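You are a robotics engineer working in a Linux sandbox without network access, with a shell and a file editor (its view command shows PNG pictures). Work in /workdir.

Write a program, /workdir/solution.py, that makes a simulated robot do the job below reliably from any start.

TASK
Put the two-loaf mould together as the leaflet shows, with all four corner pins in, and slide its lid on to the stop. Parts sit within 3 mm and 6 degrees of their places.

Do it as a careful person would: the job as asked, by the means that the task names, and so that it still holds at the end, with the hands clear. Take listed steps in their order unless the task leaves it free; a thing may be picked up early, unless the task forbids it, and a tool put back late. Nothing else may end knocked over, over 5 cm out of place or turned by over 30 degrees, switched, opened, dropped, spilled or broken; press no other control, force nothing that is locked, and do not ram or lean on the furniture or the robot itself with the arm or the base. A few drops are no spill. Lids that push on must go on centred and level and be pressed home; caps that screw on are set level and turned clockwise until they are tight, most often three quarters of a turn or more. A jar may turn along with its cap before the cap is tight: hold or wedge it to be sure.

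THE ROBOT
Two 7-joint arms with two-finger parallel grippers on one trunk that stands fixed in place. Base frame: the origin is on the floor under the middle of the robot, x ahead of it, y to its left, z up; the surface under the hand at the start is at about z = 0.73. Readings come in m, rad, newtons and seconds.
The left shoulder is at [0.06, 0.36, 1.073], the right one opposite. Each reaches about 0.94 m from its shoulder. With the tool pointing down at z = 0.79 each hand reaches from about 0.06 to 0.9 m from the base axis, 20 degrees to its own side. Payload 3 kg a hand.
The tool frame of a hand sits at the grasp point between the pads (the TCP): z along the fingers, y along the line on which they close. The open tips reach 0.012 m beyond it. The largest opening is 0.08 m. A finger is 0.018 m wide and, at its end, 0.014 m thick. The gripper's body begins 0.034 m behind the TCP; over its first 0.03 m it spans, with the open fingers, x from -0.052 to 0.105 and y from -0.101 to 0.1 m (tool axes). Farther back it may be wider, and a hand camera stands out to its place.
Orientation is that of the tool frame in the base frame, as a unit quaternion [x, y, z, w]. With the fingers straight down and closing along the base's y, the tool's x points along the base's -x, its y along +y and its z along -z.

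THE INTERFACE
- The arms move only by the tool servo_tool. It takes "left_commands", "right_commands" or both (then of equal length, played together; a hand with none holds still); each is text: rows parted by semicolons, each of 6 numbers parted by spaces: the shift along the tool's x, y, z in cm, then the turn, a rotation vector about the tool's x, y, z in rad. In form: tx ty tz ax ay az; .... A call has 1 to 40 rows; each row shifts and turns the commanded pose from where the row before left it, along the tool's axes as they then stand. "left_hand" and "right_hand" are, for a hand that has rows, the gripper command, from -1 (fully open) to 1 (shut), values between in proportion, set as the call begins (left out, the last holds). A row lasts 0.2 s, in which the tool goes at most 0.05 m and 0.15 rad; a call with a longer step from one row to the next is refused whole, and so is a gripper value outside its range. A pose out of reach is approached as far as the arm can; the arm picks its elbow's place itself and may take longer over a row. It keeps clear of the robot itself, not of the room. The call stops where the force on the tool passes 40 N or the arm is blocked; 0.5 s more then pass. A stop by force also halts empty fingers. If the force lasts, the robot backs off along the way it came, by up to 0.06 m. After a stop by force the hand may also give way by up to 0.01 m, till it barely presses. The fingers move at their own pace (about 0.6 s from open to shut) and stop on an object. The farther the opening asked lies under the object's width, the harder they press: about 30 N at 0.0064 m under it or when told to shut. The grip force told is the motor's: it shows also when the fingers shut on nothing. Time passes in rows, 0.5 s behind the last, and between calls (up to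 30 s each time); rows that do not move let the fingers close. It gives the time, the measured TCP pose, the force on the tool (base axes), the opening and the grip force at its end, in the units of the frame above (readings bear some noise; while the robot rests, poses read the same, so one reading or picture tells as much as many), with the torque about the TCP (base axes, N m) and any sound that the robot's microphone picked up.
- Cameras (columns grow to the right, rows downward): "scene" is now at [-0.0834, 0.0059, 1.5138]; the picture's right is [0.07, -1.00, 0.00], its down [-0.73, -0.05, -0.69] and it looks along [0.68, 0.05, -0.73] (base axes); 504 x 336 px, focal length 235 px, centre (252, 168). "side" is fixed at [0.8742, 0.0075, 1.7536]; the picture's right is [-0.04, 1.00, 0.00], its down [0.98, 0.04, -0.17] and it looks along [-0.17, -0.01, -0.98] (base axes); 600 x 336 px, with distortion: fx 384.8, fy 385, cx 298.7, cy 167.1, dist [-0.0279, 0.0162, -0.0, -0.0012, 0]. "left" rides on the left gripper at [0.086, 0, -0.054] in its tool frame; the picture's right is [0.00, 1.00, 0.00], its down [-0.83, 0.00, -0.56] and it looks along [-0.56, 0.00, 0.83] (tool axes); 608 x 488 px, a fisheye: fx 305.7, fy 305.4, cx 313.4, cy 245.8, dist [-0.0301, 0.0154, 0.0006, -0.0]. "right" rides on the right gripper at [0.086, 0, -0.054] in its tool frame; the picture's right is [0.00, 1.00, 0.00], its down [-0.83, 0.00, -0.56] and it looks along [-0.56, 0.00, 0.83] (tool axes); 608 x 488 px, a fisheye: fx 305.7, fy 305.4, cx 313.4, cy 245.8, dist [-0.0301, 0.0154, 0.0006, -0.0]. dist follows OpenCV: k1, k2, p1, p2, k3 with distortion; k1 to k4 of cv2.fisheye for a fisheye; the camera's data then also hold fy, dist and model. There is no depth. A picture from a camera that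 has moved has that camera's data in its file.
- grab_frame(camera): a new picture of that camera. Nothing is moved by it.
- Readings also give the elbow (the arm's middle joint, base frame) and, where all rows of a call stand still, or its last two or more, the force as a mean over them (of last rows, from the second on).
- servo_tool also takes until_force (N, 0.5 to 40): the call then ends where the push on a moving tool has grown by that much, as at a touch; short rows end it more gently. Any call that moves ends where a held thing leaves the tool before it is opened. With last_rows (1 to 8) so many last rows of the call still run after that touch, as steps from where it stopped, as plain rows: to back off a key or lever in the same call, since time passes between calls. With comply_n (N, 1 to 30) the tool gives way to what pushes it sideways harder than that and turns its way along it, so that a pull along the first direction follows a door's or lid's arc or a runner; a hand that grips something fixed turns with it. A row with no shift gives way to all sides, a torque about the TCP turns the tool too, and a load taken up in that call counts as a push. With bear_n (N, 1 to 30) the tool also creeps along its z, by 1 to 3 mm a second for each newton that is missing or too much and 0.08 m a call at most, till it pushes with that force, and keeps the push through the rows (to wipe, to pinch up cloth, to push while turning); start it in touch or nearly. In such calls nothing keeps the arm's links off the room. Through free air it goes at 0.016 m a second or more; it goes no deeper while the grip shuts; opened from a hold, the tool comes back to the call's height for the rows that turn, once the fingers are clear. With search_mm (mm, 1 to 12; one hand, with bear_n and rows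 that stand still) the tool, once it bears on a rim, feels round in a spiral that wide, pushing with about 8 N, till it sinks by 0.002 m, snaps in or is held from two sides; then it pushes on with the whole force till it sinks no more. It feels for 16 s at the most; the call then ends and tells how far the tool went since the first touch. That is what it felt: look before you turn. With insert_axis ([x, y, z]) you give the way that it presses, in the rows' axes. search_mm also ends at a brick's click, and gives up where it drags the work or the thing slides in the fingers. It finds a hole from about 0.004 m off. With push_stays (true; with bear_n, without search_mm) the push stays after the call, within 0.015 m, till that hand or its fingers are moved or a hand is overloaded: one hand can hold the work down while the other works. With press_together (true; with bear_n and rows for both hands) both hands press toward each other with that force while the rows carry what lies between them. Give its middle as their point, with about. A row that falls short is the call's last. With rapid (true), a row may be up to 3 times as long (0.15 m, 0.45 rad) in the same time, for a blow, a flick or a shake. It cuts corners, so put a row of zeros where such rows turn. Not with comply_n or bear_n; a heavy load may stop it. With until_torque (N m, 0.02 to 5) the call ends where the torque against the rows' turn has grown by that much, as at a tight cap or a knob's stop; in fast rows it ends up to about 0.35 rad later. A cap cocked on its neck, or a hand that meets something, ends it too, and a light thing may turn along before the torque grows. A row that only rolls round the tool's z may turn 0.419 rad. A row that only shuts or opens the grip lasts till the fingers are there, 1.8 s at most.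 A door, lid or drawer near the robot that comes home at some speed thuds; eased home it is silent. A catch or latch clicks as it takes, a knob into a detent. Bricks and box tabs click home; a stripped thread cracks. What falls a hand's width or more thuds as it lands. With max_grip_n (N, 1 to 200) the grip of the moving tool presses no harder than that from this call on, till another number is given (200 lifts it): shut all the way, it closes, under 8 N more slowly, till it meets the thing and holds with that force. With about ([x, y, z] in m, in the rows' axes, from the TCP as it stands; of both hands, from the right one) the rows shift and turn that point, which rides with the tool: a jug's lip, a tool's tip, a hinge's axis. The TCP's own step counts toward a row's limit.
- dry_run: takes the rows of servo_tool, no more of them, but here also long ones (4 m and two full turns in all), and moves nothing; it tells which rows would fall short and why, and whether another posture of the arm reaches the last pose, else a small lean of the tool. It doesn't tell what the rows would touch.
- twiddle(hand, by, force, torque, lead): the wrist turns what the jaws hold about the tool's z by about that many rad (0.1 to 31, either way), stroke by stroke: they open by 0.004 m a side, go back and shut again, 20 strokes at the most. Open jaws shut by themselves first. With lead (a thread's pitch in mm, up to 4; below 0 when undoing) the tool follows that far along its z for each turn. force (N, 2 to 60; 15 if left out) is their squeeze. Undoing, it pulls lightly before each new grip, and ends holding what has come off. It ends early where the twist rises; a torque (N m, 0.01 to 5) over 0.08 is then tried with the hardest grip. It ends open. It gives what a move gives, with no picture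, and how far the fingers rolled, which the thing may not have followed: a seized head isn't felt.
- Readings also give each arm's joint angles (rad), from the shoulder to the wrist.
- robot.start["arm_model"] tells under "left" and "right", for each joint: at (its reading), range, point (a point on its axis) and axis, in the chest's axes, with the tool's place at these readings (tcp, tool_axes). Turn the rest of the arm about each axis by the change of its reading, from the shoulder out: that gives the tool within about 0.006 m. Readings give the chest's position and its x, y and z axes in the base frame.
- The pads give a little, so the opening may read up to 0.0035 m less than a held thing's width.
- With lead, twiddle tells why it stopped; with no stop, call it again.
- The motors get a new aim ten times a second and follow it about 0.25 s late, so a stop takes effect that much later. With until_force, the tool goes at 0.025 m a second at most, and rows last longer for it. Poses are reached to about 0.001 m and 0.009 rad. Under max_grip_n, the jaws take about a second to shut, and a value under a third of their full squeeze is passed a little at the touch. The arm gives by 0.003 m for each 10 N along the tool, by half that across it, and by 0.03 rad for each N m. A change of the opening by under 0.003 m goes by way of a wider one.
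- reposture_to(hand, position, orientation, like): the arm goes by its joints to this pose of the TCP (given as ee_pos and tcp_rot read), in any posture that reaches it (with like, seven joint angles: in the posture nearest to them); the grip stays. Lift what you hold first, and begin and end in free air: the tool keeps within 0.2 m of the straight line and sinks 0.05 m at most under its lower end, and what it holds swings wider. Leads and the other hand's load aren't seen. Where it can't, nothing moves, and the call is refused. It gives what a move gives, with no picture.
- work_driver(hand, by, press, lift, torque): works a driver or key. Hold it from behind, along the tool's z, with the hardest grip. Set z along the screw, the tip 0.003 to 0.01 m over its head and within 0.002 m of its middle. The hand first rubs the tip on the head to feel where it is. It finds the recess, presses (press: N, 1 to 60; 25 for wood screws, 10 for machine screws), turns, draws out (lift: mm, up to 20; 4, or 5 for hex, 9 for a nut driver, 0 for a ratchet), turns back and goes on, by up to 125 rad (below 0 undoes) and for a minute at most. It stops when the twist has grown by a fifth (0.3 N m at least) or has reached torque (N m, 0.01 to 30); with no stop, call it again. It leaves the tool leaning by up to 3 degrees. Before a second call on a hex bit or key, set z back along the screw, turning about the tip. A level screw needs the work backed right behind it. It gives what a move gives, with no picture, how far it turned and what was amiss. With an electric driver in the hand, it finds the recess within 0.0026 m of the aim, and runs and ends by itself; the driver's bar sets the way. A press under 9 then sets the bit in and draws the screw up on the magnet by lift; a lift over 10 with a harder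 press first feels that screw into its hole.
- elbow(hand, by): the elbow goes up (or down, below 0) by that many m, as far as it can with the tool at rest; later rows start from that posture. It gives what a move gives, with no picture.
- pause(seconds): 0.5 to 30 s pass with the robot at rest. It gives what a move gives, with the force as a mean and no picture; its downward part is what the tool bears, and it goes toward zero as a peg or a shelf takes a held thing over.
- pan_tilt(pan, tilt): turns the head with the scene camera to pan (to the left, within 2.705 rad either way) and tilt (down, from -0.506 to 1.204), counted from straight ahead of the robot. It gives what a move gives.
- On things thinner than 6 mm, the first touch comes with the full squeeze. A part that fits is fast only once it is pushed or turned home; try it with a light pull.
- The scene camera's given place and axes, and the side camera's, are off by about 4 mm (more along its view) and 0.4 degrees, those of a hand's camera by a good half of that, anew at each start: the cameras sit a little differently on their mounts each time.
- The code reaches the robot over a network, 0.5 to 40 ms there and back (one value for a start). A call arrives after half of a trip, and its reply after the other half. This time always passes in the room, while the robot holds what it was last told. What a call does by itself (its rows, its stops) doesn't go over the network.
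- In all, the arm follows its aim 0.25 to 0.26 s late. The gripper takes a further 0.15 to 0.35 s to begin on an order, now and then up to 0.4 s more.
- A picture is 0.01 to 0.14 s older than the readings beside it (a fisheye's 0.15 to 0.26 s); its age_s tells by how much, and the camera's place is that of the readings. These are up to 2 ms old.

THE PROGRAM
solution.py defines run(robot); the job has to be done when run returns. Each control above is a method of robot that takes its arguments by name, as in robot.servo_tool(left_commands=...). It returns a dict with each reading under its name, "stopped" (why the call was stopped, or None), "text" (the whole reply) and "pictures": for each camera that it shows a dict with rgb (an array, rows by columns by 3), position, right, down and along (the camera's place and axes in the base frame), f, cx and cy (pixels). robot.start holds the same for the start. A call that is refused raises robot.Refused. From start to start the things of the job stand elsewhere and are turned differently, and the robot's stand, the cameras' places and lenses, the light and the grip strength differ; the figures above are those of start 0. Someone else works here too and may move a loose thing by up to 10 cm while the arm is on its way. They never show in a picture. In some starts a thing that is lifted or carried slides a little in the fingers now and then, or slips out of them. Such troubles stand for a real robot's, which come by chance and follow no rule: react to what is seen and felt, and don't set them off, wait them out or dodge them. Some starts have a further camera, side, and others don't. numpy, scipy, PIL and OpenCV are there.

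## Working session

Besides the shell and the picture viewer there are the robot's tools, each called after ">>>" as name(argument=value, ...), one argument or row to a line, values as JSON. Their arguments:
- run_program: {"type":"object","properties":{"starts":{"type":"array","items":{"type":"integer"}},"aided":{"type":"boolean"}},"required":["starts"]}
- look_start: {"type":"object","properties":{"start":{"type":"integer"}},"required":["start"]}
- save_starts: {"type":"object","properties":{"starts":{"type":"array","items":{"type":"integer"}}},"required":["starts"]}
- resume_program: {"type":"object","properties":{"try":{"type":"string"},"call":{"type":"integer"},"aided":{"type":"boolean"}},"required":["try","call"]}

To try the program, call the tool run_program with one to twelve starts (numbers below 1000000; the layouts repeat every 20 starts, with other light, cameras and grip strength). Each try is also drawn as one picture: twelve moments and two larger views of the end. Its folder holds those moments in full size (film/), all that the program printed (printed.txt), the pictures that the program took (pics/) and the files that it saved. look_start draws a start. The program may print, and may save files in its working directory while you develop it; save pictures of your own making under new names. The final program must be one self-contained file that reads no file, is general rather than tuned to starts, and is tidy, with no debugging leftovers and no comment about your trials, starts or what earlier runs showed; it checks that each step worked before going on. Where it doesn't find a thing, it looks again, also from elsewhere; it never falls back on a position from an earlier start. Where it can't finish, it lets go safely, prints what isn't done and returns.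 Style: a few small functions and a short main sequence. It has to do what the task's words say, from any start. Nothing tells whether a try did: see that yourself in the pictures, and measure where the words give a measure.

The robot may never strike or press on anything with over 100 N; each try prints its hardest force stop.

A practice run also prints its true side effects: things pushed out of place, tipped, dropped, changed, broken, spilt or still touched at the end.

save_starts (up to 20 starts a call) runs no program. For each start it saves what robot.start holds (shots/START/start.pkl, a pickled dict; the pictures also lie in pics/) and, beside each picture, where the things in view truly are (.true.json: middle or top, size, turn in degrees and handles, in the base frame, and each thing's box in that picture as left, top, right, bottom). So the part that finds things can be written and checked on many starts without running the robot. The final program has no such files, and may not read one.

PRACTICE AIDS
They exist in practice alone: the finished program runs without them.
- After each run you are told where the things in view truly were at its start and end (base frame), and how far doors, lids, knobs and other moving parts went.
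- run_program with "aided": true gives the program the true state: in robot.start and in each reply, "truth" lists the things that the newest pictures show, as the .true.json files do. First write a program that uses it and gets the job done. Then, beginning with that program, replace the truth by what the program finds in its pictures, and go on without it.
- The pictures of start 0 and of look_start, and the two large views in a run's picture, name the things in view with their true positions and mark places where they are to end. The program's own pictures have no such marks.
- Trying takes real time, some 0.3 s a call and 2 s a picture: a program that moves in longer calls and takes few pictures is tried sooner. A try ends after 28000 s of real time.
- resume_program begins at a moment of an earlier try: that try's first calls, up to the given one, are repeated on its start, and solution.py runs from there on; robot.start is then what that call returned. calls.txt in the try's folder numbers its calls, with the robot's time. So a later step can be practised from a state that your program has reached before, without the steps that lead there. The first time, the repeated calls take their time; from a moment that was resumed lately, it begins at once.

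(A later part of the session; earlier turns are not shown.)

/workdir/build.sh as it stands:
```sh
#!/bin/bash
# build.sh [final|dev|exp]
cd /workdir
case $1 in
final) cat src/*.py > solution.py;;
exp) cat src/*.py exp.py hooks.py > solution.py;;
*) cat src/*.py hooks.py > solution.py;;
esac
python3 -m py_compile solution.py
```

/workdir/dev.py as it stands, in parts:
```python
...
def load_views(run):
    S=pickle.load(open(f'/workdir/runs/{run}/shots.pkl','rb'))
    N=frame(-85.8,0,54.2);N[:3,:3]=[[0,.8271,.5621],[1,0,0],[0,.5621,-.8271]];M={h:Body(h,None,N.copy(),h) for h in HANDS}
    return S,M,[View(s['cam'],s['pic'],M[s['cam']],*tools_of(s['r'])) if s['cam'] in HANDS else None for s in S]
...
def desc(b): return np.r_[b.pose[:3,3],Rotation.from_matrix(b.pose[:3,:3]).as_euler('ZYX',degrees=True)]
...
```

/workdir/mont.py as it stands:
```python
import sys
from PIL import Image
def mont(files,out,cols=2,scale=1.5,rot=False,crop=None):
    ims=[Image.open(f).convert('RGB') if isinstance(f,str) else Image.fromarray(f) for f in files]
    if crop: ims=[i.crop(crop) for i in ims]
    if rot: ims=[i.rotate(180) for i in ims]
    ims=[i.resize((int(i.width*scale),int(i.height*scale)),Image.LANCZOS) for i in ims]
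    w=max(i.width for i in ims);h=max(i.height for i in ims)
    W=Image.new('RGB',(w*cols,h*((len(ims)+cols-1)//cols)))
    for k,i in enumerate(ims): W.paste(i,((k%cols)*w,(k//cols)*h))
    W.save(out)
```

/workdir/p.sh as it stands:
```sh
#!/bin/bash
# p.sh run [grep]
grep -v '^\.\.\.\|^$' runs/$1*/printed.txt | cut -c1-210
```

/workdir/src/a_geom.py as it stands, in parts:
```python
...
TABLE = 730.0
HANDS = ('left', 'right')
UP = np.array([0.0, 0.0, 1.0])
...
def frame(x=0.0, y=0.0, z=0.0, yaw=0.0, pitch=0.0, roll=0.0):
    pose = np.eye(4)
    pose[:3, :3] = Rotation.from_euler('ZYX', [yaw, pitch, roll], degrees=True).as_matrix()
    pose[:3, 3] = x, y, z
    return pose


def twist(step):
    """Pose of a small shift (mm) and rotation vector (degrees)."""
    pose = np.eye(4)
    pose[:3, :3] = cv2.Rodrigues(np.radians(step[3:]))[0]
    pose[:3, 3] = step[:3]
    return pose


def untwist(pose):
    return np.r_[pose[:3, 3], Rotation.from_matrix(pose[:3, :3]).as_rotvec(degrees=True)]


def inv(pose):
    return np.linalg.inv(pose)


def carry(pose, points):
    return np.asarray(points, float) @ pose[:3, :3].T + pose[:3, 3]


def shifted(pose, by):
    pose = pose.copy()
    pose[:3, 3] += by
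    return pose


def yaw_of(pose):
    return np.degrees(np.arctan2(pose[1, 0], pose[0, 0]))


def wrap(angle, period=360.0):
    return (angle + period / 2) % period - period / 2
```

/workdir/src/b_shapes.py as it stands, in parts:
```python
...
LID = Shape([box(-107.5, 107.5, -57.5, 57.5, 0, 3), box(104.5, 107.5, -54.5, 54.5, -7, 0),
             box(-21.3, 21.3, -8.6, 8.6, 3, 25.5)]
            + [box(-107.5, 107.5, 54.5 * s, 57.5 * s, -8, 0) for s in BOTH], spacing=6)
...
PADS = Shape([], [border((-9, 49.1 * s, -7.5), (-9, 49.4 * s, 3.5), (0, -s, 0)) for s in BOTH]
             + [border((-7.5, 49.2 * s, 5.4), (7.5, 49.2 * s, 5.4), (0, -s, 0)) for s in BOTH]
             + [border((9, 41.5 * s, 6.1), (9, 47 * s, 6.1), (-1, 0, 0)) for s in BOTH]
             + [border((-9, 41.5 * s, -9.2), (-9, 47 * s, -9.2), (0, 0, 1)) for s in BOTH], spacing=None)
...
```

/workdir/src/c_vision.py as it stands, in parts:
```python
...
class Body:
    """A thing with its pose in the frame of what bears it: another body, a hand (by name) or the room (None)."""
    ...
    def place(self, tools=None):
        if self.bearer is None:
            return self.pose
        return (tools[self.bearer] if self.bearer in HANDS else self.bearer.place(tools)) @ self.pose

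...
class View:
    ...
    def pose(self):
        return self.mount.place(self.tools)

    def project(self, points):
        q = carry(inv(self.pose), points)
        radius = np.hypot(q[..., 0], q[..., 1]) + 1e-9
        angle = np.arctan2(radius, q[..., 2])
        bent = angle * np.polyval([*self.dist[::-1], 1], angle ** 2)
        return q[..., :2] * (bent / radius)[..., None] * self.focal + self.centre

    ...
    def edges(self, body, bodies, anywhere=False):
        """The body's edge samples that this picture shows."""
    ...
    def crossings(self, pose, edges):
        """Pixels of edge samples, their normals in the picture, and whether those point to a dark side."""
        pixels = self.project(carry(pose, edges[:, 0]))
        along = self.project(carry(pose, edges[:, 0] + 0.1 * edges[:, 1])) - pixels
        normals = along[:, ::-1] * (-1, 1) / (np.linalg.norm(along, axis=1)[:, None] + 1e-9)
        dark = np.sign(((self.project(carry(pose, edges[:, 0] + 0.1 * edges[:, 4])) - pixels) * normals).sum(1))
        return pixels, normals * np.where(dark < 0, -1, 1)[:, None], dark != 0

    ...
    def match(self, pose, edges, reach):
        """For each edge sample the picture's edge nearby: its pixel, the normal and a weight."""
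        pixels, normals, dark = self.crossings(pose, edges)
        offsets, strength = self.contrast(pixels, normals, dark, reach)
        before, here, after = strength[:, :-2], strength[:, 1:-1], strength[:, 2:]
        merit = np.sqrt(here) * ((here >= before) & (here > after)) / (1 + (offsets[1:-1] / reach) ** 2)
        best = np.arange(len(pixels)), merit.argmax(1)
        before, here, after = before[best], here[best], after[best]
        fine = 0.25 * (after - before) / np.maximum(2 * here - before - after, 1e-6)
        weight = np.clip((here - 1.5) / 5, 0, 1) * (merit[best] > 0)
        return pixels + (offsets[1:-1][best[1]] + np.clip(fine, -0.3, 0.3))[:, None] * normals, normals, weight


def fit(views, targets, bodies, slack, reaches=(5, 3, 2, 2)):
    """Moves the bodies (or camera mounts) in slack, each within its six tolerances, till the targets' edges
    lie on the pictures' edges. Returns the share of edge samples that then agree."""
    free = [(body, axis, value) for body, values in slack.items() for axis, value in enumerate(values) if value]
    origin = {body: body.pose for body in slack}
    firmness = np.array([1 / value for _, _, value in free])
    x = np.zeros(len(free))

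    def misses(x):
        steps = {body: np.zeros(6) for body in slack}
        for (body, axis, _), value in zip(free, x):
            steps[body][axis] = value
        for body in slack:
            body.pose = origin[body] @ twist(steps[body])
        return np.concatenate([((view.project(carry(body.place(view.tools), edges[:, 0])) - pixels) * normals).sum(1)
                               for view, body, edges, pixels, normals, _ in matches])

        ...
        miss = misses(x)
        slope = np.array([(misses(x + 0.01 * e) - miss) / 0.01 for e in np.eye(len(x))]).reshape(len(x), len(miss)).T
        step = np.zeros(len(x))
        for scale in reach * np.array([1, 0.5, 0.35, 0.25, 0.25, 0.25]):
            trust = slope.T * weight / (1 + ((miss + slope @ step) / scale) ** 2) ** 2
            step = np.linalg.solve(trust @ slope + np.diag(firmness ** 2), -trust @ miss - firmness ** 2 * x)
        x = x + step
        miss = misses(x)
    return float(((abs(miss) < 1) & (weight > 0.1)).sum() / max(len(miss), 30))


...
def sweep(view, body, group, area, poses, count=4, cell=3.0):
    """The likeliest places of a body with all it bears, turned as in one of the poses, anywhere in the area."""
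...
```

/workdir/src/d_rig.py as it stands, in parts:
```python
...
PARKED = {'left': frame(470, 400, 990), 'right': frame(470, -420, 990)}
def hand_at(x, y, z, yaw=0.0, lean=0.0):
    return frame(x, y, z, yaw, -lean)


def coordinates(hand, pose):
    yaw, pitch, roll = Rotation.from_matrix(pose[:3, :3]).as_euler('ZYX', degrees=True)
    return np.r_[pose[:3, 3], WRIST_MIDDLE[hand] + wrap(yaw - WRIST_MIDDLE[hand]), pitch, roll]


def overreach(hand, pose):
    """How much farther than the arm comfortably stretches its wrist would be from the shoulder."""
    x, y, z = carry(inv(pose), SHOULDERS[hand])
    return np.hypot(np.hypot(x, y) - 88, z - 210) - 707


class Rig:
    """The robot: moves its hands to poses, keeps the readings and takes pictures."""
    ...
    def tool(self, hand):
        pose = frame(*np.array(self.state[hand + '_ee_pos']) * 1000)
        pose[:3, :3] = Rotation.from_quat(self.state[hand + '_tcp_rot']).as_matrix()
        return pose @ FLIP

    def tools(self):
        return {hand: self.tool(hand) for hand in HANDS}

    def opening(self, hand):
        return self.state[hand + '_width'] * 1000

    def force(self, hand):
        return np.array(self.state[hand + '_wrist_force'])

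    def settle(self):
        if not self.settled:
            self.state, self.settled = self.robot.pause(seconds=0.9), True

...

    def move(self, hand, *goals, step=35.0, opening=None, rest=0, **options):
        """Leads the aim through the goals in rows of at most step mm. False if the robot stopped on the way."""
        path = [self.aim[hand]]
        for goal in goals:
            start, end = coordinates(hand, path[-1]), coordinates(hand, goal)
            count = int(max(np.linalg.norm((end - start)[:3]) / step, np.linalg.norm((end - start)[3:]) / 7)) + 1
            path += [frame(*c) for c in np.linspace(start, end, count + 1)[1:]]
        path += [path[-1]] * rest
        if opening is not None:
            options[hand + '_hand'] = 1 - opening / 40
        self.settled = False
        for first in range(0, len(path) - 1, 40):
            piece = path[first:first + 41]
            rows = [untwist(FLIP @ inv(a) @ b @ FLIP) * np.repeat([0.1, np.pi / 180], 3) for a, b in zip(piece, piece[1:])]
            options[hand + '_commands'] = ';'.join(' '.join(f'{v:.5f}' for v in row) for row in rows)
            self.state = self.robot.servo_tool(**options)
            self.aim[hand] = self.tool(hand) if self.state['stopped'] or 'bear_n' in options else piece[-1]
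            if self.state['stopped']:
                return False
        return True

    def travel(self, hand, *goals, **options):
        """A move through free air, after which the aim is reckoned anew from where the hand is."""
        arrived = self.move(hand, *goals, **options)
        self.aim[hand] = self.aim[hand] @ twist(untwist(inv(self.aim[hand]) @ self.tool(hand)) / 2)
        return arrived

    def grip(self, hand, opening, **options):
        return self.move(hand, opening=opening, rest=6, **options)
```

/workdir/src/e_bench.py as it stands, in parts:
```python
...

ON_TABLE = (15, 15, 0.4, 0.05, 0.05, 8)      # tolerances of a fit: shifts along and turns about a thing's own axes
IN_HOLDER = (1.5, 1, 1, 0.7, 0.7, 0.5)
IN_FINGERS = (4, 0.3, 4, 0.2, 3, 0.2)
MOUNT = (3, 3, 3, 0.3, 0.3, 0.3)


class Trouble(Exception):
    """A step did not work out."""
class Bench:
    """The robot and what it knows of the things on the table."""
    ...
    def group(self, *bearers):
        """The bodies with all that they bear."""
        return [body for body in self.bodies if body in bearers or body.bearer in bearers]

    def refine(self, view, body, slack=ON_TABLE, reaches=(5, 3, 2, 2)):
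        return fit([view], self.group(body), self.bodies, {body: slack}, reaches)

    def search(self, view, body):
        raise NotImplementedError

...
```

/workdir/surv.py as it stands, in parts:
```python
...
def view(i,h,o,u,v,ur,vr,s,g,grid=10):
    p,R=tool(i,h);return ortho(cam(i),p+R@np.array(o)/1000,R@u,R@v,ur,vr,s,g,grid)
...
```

```bash
cd /workdir; python3 - <<'E'
s=open('src/c_vision.py').read()
s=s.replace('''        """Pixels of edge samples, their normals in the picture, and whether those point to a dark side."""
        pixels = self.project(carry(pose, edges[:, 0]))
''','''        """Pixels of edge samples, their normals (a pixel or 0.5 mm long), and whether those point to a dark side."""
        points = carry(pose, edges[:, 0])
        pixels = self.project(points)
        length = np.maximum(0.5 * self.focal[0] / np.linalg.norm(points - self.pose[:3, 3], axis=1), 1)
''').replace("return pixels, normals * np.where(dark < 0, -1, 1)[:, None], dark != 0","return pixels, normals * np.where(dark < 0, -length, length)[:, None], dark != 0")
s=s.replace('''        return pixels + (offsets[1:-1][best[1]] + np.clip(fine, -0.3, 0.3))[:, None] * normals, normals, weight''','''        pixels = pixels + (offsets[1:-1][best[1]] + np.clip(fine, -0.3, 0.3))[:, None] * normals
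        return pixels, normals / (normals ** 2).sum(1)[:, None], weight''')
s=s.replace('''    return float(((abs(miss) < 1) & (weight > 0.1)).sum() / max(len(miss), 30))
''','''    agrees = (abs(miss) < 1.2) & (weight > 0.1)
    main = inv(targets[0].place(views[0].tools))
    along = np.concatenate([edges[:, 1] @ (main @ body.place(view.tools))[0, :3] for view, body, edges, *_ in matches])
    lengthwise, overall = abs(along) > 0.9, agrees.sum() / max(len(miss), 30)
    return min((agrees[kind].sum() + 5 * overall) / (kind.sum() + 5) for kind in (lengthwise, ~lengthwise))
''').replace("lie on the pictures' edges. Returns the share of edge samples that then agree.","lie on the pictures' edges. Returns the share of the lengthwise or other edges that then agree, whichever is less.")
s=s.replace("        return np.concatenate([((view.project(carry(body.place(view.tools), edges[:, 0])) - pixels) * normals).sum(1)","        return np.concatenate([((view.project(carry(body.place(view.tools), edges[:, 0])) - pixels) * normals).sum(1)")
s=s.replace("bent = angle * np.polyval([*self.dist[::-1], 1], angle ** 2)","square, (k1, k2, k3, k4) = angle * angle, self.dist\n        bent = angle * (1 + square * (k1 + square * (k2 + square * (k3 + square * k4))))")
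open('src/c_vision.py','w').write(s)
E
cat > t.py <<'E'
from dev import *
S,M,V=load_views('007_start0');N=M['left'].pose.copy()
ref={'left':N@twist(np.array([1.11,-1.71,-3.83,0.09,-0.07,-0.06])),'right':N@twist(np.array([-1.17,1.76,-1.17,-0.36,-0.16,0.1]))}
for i in (0,1,2,3,4,5,6,7,8,15,16,17,18,20):
    v=V[i];h=v.hand;m=M[h];m.pose=N.copy()
    st=dict(S[i]['r'],pictures={x:S[i]['pic'] for x in HANDS})
    class R: start=st
    b=Bench(R);b.base.pose=frame(833.9,-65.6,746,-82);b.lid.pose=frame(627.6,-111,738,-88.3);b.block.pose=frame(770.8,-277,730,1.2);b.rack.pose=frame(736.2,182.1,730,-6.4)
    pad=Body('pads',PADS,np.eye(4),h)
    q=fit([v],[pad],[],{m:(3,3,3,.05,.05,.05)},(10,7,5,3,2))
    T=[b.base,b.lid,b.block if h=='right' else b.rack]
    for x in T: b.refine(v,x,(15,15,0,0,0,8),(6,4,2))
    t=time.time()
    q2=fit([v],[pad]+b.group(*T),b.bodies,{m:(1,1,1,.15,.15,.15)}|{x:(10,10,0,0,0,5) for x in T},(4,3,2,2))
    print(i,h,round(q,2),round(q2,2),untwist(ref[h]@inv(m.pose)),desc(b.base)[[0,1,3]],round(time.time()-t,1))
E
python3 t.py
```

```text
0 right 0.84 0.95 [-0.04  0.36 -0.52 -0.03 -0.1  -0.17] [832.95 -65.8  -81.81] 0.4
1 right 0.68 0.92 [-0.06  0.35 -0.49 -0.03 -0.25 -0.16] [833.7  -65.29 -81.95] 0.3
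2 right 0.89 0.9 [-0.    0.36 -0.46 -0.01 -0.23 -0.17] [833.45 -64.77 -82.05] 0.5
3 right 1.0 0.95 [ 0.14  0.38 -0.55 -0.07 -0.23 -0.19] [833.84 -65.78 -81.7 ] 0.3
4 right 0.89 0.87 [ 0.04  0.39 -0.68 -0.02 -0.13 -0.18] [834.33 -65.68 -81.78] 0.3
5 right 0.89 0.94 [-0.02  0.36 -0.42 -0.06 -0.13 -0.18] [833.77 -65.38 -81.78] 0.4
6 right 1.0 0.92 [ 0.02  0.37 -0.42 -0.09 -0.13 -0.17] [834.83 -64.31 -81.56] 0.3
7 right 1.0 0.93 [-0.01  0.36 -0.35 -0.04 -0.11 -0.18] [833.96 -65.47 -81.71] 0.5
8 right 0.7 0.9 [-0.07  0.36 -0.45 -0.05 -0.17 -0.17] [833.4  -64.82 -82.01] 0.5
15 left 1.0 0.84 [ 0.02  0.11 -0.4   0.15 -0.   -0.04] [834.77 -66.73 -81.84] 0.6
16 left 0.84 0.9 [-0.07  0.14 -0.38 -0.    0.14 -0.02] [834.12 -66.13 -81.97] 0.5
17 left 0.73 0.85 [-0.05  0.15 -0.22  0.09  0.09 -0.02] [833.62 -66.38 -82.02] 0.4
18 left 0.97 0.91 [ 0.01  0.18 -0.3  -0.21  0.12  0.01] [833.76 -65.72 -81.95] 0.6
20 left 0.84 0.78 [-0.08  0.13 -0.42  0.13 -0.24  0.01] [834.35 -66.   -81.96] 0.5
```

```bash
cd /workdir; python3 - <<'E'
s=open('src/e_bench.py').read()
s=s.replace("ON_TABLE = (15, 15, 0.4, 0.05, 0.05, 8)      #","ON_TABLE = (15, 15, 0, 0, 0, 8)              #").replace("MOUNT = (3, 3, 3, 0.3, 0.3, 0.3)\n","")
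i=s.index("    def search(")
s=s[:i]+'''    def search(self, view, body, around, span):
        """Looks for a thing on the table within span of a pose and 45 degrees of its turn. True if it is found."""
        x, y, z = around[:3, 3]
        area = max(x - span, 560), x + span, max(y - span, -385), y + span
        before, tried = body.pose, []
        turns = [frame(0, 0, z, yaw_of(around) + turn) for turn in np.arange(-45, 46, 2.5)]
        for body.pose in sweep(view, body, self.group(body), area, turns):
            tried.append((self.refine(view, body), body.pose))
        share, body.pose = max(tried, key=lambda entry: entry[0])
        if share < 0.55:
            body.pose = before
        return share >= 0.55

    def spot(self, view, body):
        """Brings the pose of a thing on the table up to date. False if the picture does not show it."""
        before = body.pose
        if self.refine(view, body) > 0.55:
            return True
        body.pose = before
        return self.search(view, body, before, 120)


'''
open('src/e_bench.py','w').write(s)
s=open('src/d_rig.py').read()
s=s.replace("step=35.0","step=46.0").replace("[3:]) / 7)) + 1","[3:]) / 8.2)) + 1").replace("rest=6, **options)","rest=1, **options)").replace("seconds=0.9","seconds=0.8")
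open('src/d_rig.py','w').write(s)
E
cat > src/f_job.py <<'E'
# ---------------------------------------------------------------- the steps

TRAVEL = 900.0      # the height of the fingers at which what they carry clears everything


def hop(rig, hand, goal, **options):
    """Goes up, over and down to the goal."""
    here = rig.aim[hand]
    if np.linalg.norm((goal - here)[:2, 3]) < 12 and abs(wrap(yaw_of(goal) - yaw_of(here))) < 10:
        path = [goal]
    else:
        path = [shifted(pose, (TRAVEL - pose[2, 3]) * UP) for pose in (here, goal) if pose[2, 3] < TRAVEL] + [goal]
    if not rig.travel(hand, *path, **options):
        raise Trouble(f'the {hand} hand was stopped on its way')


def leaning(hand, grasp, places):
    """The grasp with the smallest lean about the fingers' line at which the hand reaches it at all the places."""
    grasps = [grasp @ hand_at(0, 0, 0, 0, lean) for lean in sorted(range(-26, 27, 2), key=abs)]
    return min(grasps, key=lambda g: max(0, *(overreach(hand, place @ g) for place in places)))


def survey(bench, hand, station, guesses):
    rig = bench.rig
    hop(rig, hand, station, opening=80)
    view, mount, pads = rig.look(hand), rig.mounts[hand], Body('pads', PADS, np.eye(4), hand)
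    print('pads', fit([view], [pads], [], {mount: (3, 3, 3, 0.05, 0.05, 0.05)}, (10, 7, 5, 3, 2)))
    for thing, guess in guesses.items():
        if not bench.search(view, thing, guess, 150):
            raise Trouble(f'the {thing.name} was not found')
    slack = {mount: (1, 1, 1, 0.15, 0.15, 0.15)} | {thing: ON_TABLE for thing in guesses}
    print('calibration', fit([view], [pads, *bench.group(*guesses)], bench.bodies, slack, (4, 3, 2)), untwist(mount.pose))


def locate(bench, hand, thing):
    view = bench.rig.look(hand)
    if not bench.spot(view, thing):
        raise Trouble(f'the {thing.name} was not found')
    return view


def pick(bench, hand, part, grasp, opening, width):
    rig = bench.rig
    holder = part.bearer or part
    for _ in range(4):
        hop(rig, hand, shifted(part.place() @ grasp, 60 * UP), opening=opening)
        before = part.place()
        view = locate(bench, hand, holder)
        if np.linalg.norm((part.place() - before)[:3, 3]) < 8:
            break
    goal = part.place() @ grasp
    if not rig.move(hand, shifted(goal, 35 * UP), goal, step=5, until_force=8):
        raise Trouble(f'the fingers met something on their way to the {part.name}')
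    rig.grip(hand, 0)
    if abs(rig.opening(hand) - width) > 2.5:
        raise Trouble(f'the {part.name} was missed')
    part.pose, part.bearer = inv(grasp), hand
    if not rig.move(hand, shifted(rig.aim[hand], 42 * UP), step=11):
        raise Trouble(f'the {part.name} did not come along')


def hold_over(bench, hand, part, way):
    """Brings the carried part to a pose over the base."""
    rig, base = bench.rig, bench.base
    for _ in range(3):
        hop(rig, hand, shifted(base.pose @ way @ inv(part.pose), 6 * UP))
        view = locate(bench, hand, base)
        share = bench.refine(view, part, IN_FINGERS if part.shape is not LID else (0.3, 3, 3, 2, 0.3, 0.5))
        miss = untwist(inv(base.pose @ way) @ part.place(rig.tools()))
        print('  held', share, untwist(part.pose), 'miss', miss)
        rig.aim[hand] = rig.tool(hand)
        if share < 0.4:
            raise Trouble(f'the {part.name} is not seen in the hand')
        if np.linalg.norm(miss[:2]) < 3:
            return


def let_go(bench, hand, part, opening):
    rig = bench.rig
    rig.grip(hand, opening)
    rig.move(hand, shifted(rig.aim[hand], 60 * UP), step=15)


def install(bench, hand, part, grasp, opening, width, ways):
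    rig, base = bench.rig, bench.base
    print('==', part.name)
    grasp = leaning(hand, grasp, [part.place(), base.pose @ part.seat])
    pick(bench, hand, part, grasp, opening, width)
    for _ in range(3):
        hold_over(bench, hand, part, part.seat @ ways[0])
        rig.move(hand, *[base.pose @ part.seat @ way @ inv(part.pose) for way in [*ways, frame(0, 0, -4)]], step=5, until_force=12)
        miss = untwist(inv(base.pose @ part.seat) @ part.place(rig.tools()))
        print('  seated', miss)
        if miss[2] < 2.5:
            break
        rig.move(hand, shifted(rig.aim[hand], (ways[0][2, 3] - miss[2]) * UP), step=10)
    else:
        raise Trouble(f'the {part.name} did not go in')
    part.pose, part.bearer = part.seat, base
    let_go(bench, hand, part, opening)
    view = locate(bench, hand, base)
    print('  check', bench.refine(view, part, IN_HOLDER), untwist(inv(part.seat) @ part.pose))
    part.pose = part.seat


def corners(body):
    low, high = body.shape.boxes[0]
    return carry(body.pose, [(x, y, 0) for x in (low[0], high[0]) for y in (low[1], high[1])])


def draw_base(bench):
    rig, base, lid = bench.rig, bench.base, bench.lid
    left, right = corners(bench.rack)[:, 1].min() - 131, corners(bench.block)[:, 1].max() + 131
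    y = max(min(left - 22, -30), min((left + right) / 2, right + 22))
    target, parking = frame(632, y, TABLE + 16, -90), frame(762, y, TABLE + 8, -90)
    grasp = leaning('left', frame(0, 0, 17.5, 90), [lid.pose, parking])
    pick(bench, 'left', lid, grasp, 62, 44)
    hop(rig, 'left', frame(660, 230, 850, -90) @ grasp)
    hook = hand_at(0, -30, 0, 90, 15)
    hop(rig, 'right', shifted(base.pose @ hook, 60 * UP), opening=60)
    locate(bench, 'right', base)
    rig.move('right', shifted(base.pose @ hook, 24 * UP), shifted(base.pose @ hook, 8 * UP), step=4, until_force=6)
    height = rig.tool('right')[2, 3] - base.pose[2, 3]
    hook = hand_at(0, -43, height - 6, 90, 15)
    rig.move('right', base.pose @ hand_at(0, -30, height - 5, 90, 15), base.pose @ hook, step=4)
    rig.move('right', target @ hook, step=12)
    rig.move('right', target @ hand_at(0, -41, height + 6, 90, 15), shifted(target @ hook, 70 * UP), step=25)
    base.pose = target
    locate(bench, 'right', base)
    print('base', untwist(inv(target) @ base.pose))
    hop(rig, 'right', PARKED['right'])
    hop(rig, 'left', shifted(parking @ grasp, 12 * UP))
    rig.move('left', shifted(parking @ grasp, -5 * UP), step=4, until_force=8)
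    lid.pose, lid.bearer = parking, None
    let_go(bench, 'left', lid, 62)


def slide_lid(bench):
    rig, base, lid, hand = bench.rig, bench.base, bench.lid, 'right'
    pick(bench, hand, lid, frame(0, 0, 17, -90), 62, 44)
    hold_over(bench, hand, lid, lid.seat @ frame(220, 0, 1))
    for x in (220, 205, 190, 150, 100, 50, 10, -5):
        if not rig.move(hand, base.pose @ lid.seat @ frame(x, 0, 1) @ inv(lid.pose), step=5, until_force=8):
            break
    print('  seated', untwist(inv(base.pose @ lid.seat) @ lid.place(rig.tools())))
    lid.pose, lid.bearer = lid.seat, base
    let_go(bench, hand, lid, 62)
    view = locate(bench, hand, base)
    print('  check', bench.refine(view, lid, IN_HOLDER), untwist(inv(lid.seat) @ lid.pose))


def run(robot):
    bench = Bench(robot)
    rig = bench.rig
    survey(bench, 'right', hand_at(690, -170, 980), {bench.base: frame(800, -80, TABLE + 16, -90), bench.lid: frame(700, -80, TABLE + 8, -90), bench.block: frame(750, -280, TABLE)})
    hop(rig, 'right', PARKED['right'])
    survey(bench, 'left', hand_at(690, 140, 980), {bench.rack: frame(760, 170, TABLE)})
    draw_base(bench)
    for side, yaw in zip(bench.sides, (0, 180)):
        install(bench, 'left', side, frame(0, 2.5, 55, yaw), 30, 9, [frame(0, 0, 15)])
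    for end, x in zip(bench.ends, (0, -18)):
        install(bench, 'left', end, frame(x, 0, 57, 180), 20, 4,
                [frame(0, 15, 74, 15), frame(0, 15, 63, 15), frame(0, 15, 62), frame(0, 2, 45), frame(0, 2, 16), frame(0, 0, 11)])
    hop(rig, 'left', PARKED['left'])
    for pin in bench.pins:
        install(bench, 'right', pin, frame(0, 0, 20), 32, 15.6, [frame(0, 0, 42)])
    hop(rig, 'right', PARKED['right'])
    install(bench, 'left', bench.divider, frame(0, 0, 55), 20, 4, [frame(0, 0, 74)])
    hop(rig, 'left', PARKED['left'])
    slide_lid(bench)
    hop(rig, 'right', PARKED['right'])
E
cat > hooks.py <<'E'


# ---- dev-only logging
import pickle as _pk, os as _os, time as _tm, traceback as _tb
_SHOTS=[];_B=[None];_N=[0];_T0=_tm.time();_TRUE={}
def _truth(t):
    if not t: return
    t=t['things'] if isinstance(t,dict) else t
    for x in t:
        p=np.array(x['centre'])*1000;L=_TRUE.setdefault(x['name'],[])
        if not any(np.linalg.norm(p-q)<2.5 and abs(wrap(x['yaw']-y))<2 and abs(x['tilt']-tl)<2 for q,y,tl in L):
            if _N[0]>7 or L and x['name'].split()[-1] in('base','lid','holder'): print(f"      TRUE {x['name']} {p} yaw {x['yaw']} tilt {x['tilt']}")
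            L.append((p,x['yaw'],x['tilt']))
def _wrap():
    mv,lk,bi,sp=Rig.move,Rig.look,Bench.__init__,Bench.spot
    def init(s,r): bi(s,r);_B[0]=s
    def move(s,h,*g,**k):
        ok=mv(s,h,*g,**k);r=s.state
        c=coordinates(h,s.tool(h));e=c-coordinates(h,g[-1] if g else s.aim[h])
        f=lambda a,n=1:' '.join(f'{v:.{n}f}' for v in a)
        snd=[l[:100] for l in r['text'].split('\n') if 'sound' in l or 'hear' in l]
        st=(r['stopped'] or '').replace('the force on the tool changed by as much as was asked','touch').split('; the commanded pose')[0][:200]
        print(f"  #{_N[0]} t{r['t']:.0f}/{_tm.time()-_T0:.0f} {h[0]} [{f(c)}] e[{f(e[:3])}|{f(e[3:])}] F[{f(s.force(h))}] T[{f(r[h+'_wrist_torque'],2)}] w{s.opening(h):.1f}",st,*snd)
        return ok
    def look(s,h):
        s.settle();rb=s.robot;got={}
        class P:
            def __getattr__(_,n): return getattr(rb,n)
            def grab_frame(_,**k): got['r']=rb.grab_frame(**k);return got['r']
        s.robot=P()
        try: v=lk(s,h)
        finally: s.robot=rb
        v.index=len(_SHOTS);v.truth=got['r'].get('truth')
        _SHOTS.append(dict(cam=h,call=_N[0],pic=got['r']['pictures'][h],truth=v.truth,mount=s.mounts[h].pose.copy(),
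            world=[(b.name,b.pose,getattr(b.bearer,'name',b.bearer)) for b in _B[0].bodies],r={k:x for k,x in s.state.items() if k not in('pictures','arm_model')}))
        print(f'  shot {v.index} {h} #{_N[0]}');_truth(v.truth)
        return v
    rf=Bench.refine
    def refine(s,v,b,*a,**k):
        p=b.pose;q=rf(s,v,b,*a,**k);print(f'    refine {b.name} {q:.2f}',untwist(inv(p)@b.pose),'->',untwist(b.pose)[[0,1,5]] if b.bearer is None else '');return q
    Rig.move,Rig.look,Bench.__init__,Bench.refine=move,look,init,refine
class _Count:
    def __init__(s,r): s._r=r;s.start=r.start;s.Refused=r.Refused
    def __getattr__(s,n):
        f=getattr(s._r,n)
        def g(**k): _N[0]+=1;return f(**k)
        return g
_wrap()
_run=run
def run(robot):
    np.set_printoptions(precision=2,suppress=True,linewidth=170)
    try: _run(_Count(robot))
    except Exception:
        print('EXC',_tb.format_exc())
        for h in HANDS:
            if _B[0].rig.tool(h)[2,3]<950: _B[0].rig.look(h)
    finally:
        _pk.dump(_SHOTS,open('shots.pkl','wb'))
        print('\n'*3+' '*2500)
E
sed -i "s/grep -v '^\\\\.\\\\.\\\\.\\\\|^\$'/grep -v '^ *\$'/" p.sh; cat p.sh
./build.sh dev
```

```text
#!/bin/bash
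# p.sh run [grep]
grep -v '^ *$' runs/$1*/printed.txt | cut -c1-210
```

>>> run_program(
  starts=[0,3,4],
  aided=true,
)

```text
start 0: the program ran to its end; ended at 77 s after 43 calls; force stops 0; side effects: mould side2 is still touched; picture: runs/010_start0/film.png
truly, at the start (base frame, m): black mould base middle [0.834, -0.066, 0.738], turned -82.0 degrees; black sliding lid middle [0.628, -0.111, 0.747], turned -88.0 degrees; long mould side middle [0.738, 0.199, 0.776], turned -6.0 degrees; short mould end middle [0.637, 0.14, 0.775], turned -6.0 degrees; long mould side middle [0.743, 0.243, 0.776], turned -6.0 degrees; short mould end middle [0.824, 0.119, 0.775], turned -6.0 degrees; copper divider middle [0.731, 0.138, 0.769], turned -6.0 degrees; brass corner pin middle [0.703, -0.278, 0.771], turned -89.0 degrees; brass corner pin middle [0.748, -0.277, 0.771], turned -89.0 degrees; brass corner pin middle [0.793, -0.276, 0.771], turned -89.0 degrees; brass corner pin middle [0.838, -0.275, 0.771], turned -89.0 degrees; pin holder middle [0.771, -0.277, 0.752], turned 1.0 degrees; red press bar middle [0.75, 0.338, 0.76], turned 0.0 degrees; slotted holder middle [0.736, 0.182, 0.745], turned -6.0 degrees; white nozzle middle [0.657, 0.48, 0.75], turned -90.0 degrees; grey clamp plate middle [0.75, 0.406, 0.76], turned 0.0 degrees
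truly, at the end (base frame, m): black mould base middle [0.632, -0.07, 0.738], turned -90.0 degrees; black sliding lid middle [0.763, -0.064, 0.747], turned -90.0 degrees; long mould side middle [0.738, 0.199, 0.776], turned -6.0 degrees; short mould end middle [0.637, 0.14, 0.775], turned -6.0 degrees; long mould side middle [0.592, -0.073, 0.795], turned -90.0 degrees; short mould end middle [0.824, 0.119, 0.775], turned -6.0 degrees; copper divider middle [0.731, 0.138, 0.769], turned -6.0 degrees; brass corner pin middle [0.703, -0.278, 0.771], turned -89.0 degrees; brass corner pin middle [0.748, -0.277, 0.771], turned -89.0 degrees; brass corner pin middle [0.793, -0.276, 0.771], turned -89.0 degrees; brass corner pin middle [0.838, -0.275, 0.771], turned -89.0 degrees; pin holder middle [0.771, -0.277, 0.752], turned 1.0 degrees; slotted holder middle [0.736, 0.182, 0.745], turned -6.0 degrees; red press bar middle [0.75, 0.338, 0.76], turned 0.0 degrees

start 3: the program ran to its end; ended at 179 s after 99 calls; force stops 1, the hardest at 40 N; side effects: mould lid on the floor; mould end2 is still touched; picture: runs/010_start3/film.png
truly, at the start (base frame, m): black mould base middle [0.804, -0.099, 0.738], turned -92.0 degrees; black sliding lid middle [0.655, -0.069, 0.747], turned -94.0 degrees; long mould side middle [0.817, 0.228, 0.776], turned 5.0 degrees; short mould end middle [0.729, 0.15, 0.775], turned 5.0 degrees; long mould side middle [0.813, 0.272, 0.776], turned 5.0 degrees; short mould end middle [0.916, 0.166, 0.775], turned 5.0 degrees; copper divider middle [0.822, 0.166, 0.769], turned 5.0 degrees; brass corner pin middle [0.659, -0.301, 0.771], turned -86.0 degrees; brass corner pin middle [0.704, -0.298,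 0.771], turned -86.0 degrees; brass corner pin middle [0.749, -0.295, 0.771], turned -86.0 degrees; brass corner pin middle [0.794, -0.292, 0.771], turned -86.0 degrees; pin holder middle [0.726, -0.297, 0.752], turned 4.0 degrees; red press bar middle [0.75, 0.338, 0.76], turned 0.0 degrees; grey clamp plate middle [0.75, 0.406, 0.76], turned 0.0 degrees
truly, at the end (base frame, m): black mould base middle [0.632, -0.035, 0.738], turned -90.0 degrees; black sliding lid middle [0.332, -0.029, 0.017], turned -59.0 degrees; long mould side middle [0.672, -0.035, 0.776], turned 90.0 degrees; short mould end middle [0.632, 0.079, 0.775], turned -180.0 degrees; long mould side middle [0.593, -0.035, 0.776], turned -90.0 degrees; short mould end middle [0.634, -0.148, 0.852], turned 1.0 degrees; copper divider middle [0.822, 0.166, 0.769], turned 5.0 degrees; brass corner pin middle [0.659, -0.301, 0.771], turned -86.0 degrees; brass corner pin middle [0.704, -0.298, 0.771], turned -86.0 degrees; brass corner pin middle [0.749, -0.295, 0.771], turned -86.0 degrees; brass corner pin middle [0.794, -0.292, 0.771], turned -86.0 degrees; pin holder middle [0.726, -0.297, 0.752], turned 4.0 degrees; slotted holder middle [0.818, 0.211, 0.745], turned 5.0 degrees

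start 4: the program ran to its end; ended at 87 s after 54 calls; force stops 0; side effects: mould side2 is still touched; picture: runs/010_start4/film.png
truly, at the start (base frame, m): black mould base middle [0.811, -0.11, 0.738], turned -88.0 degrees; black sliding lid middle [0.638, -0.082, 0.747], turned -97.0 degrees; long mould side middle [0.766, 0.205, 0.776], turned -6.0 degrees; short mould end middle [0.665, 0.144, 0.775], turned -6.0 degrees; long mould side middle [0.77, 0.248, 0.776], turned -6.0 degrees; short mould end middle [0.852, 0.126, 0.775], turned -6.0 degrees; copper divider middle [0.76, 0.143, 0.769], turned -6.0 degrees; brass corner pin middle [0.763, -0.296, 0.771], turned -87.0 degrees; brass corner pin middle [0.808, -0.294, 0.771], turned -87.0 degrees; brass corner pin middle [0.853, -0.291, 0.771], turned -87.0 degrees; brass corner pin middle [0.898, -0.289, 0.771], turned -87.0 degrees; red press bar middle [0.75, 0.338, 0.76], turned 0.0 degrees; slotted holder middle [0.764, 0.188, 0.745], turned -6.0 degrees; grey clamp plate middle [0.75, 0.406, 0.76], turned 0.0 degrees; white nozzle middle [0.657, 0.48, 0.75], turned -90.0 degrees; ribbed drying board middle [0.75, 0.44, 0.742], turned -90.0 degrees
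truly, at the end (base frame, m): black mould base middle [0.634, -0.061, 0.738], turned -90.0 degrees; black sliding lid middle [0.762, -0.059, 0.747], turned -90.0 degrees; long mould side middle [0.766, 0.205, 0.776], turned -6.0 degrees; short mould end middle [0.665, 0.144, 0.775], turned -6.0 degrees; long mould side middle [0.594, -0.063, 0.788], turned -90.0 degrees; short mould end middle [0.852, 0.126, 0.775], turned -6.0 degrees; copper divider middle [0.76, 0.143, 0.769], turned -6.0 degrees; brass corner pin middle [0.763, -0.296, 0.771], turned -87.0 degrees; brass corner pin middle [0.808, -0.294, 0.771], turned -87.0 degrees; brass corner pin middle [0.853, -0.291, 0.771], turned -87.0 degrees; brass corner pin middle [0.898, -0.289, 0.771], turned -87.0 degrees; slotted holder middle [0.764, 0.188, 0.745], turned -6.0 degrees; pin holder middle [0.83, -0.293, 0.752], turned 3.0 degrees; red press bar middle [0.75, 0.338, 0.76], turned 0.0 degrees
```

```bash
cd /workdir; ls; ls runs; wc -l src/*.py hooks.py dev.py
```

```text
__pycache__
build.sh
cal0.py
cal1.py
cal_s0.npy
dev.py
exp.py
fit0.py
hooks.py
lib0.py
lib1.py
mont.py
ms.py
p.sh
pics
runs
s0fit.pkl
s7fit.pkl
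shapefit.py
shots
solution.py
src
start0
surv.py
t.py
t2.py
truth.py
v
vis0.py
002_start0
003_start0
004_start0
005_start0
006_start0
007_start0
008_start0
009_start0
010_start0
010_start3
010_start4
   53 src/a_geom.py
  100 src/b_shapes.py
  209 src/c_vision.py
   87 src/d_rig.py
   57 src/e_bench.py
  171 src/f_job.py
   59 hooks.py
   44 dev.py
  780 total
```

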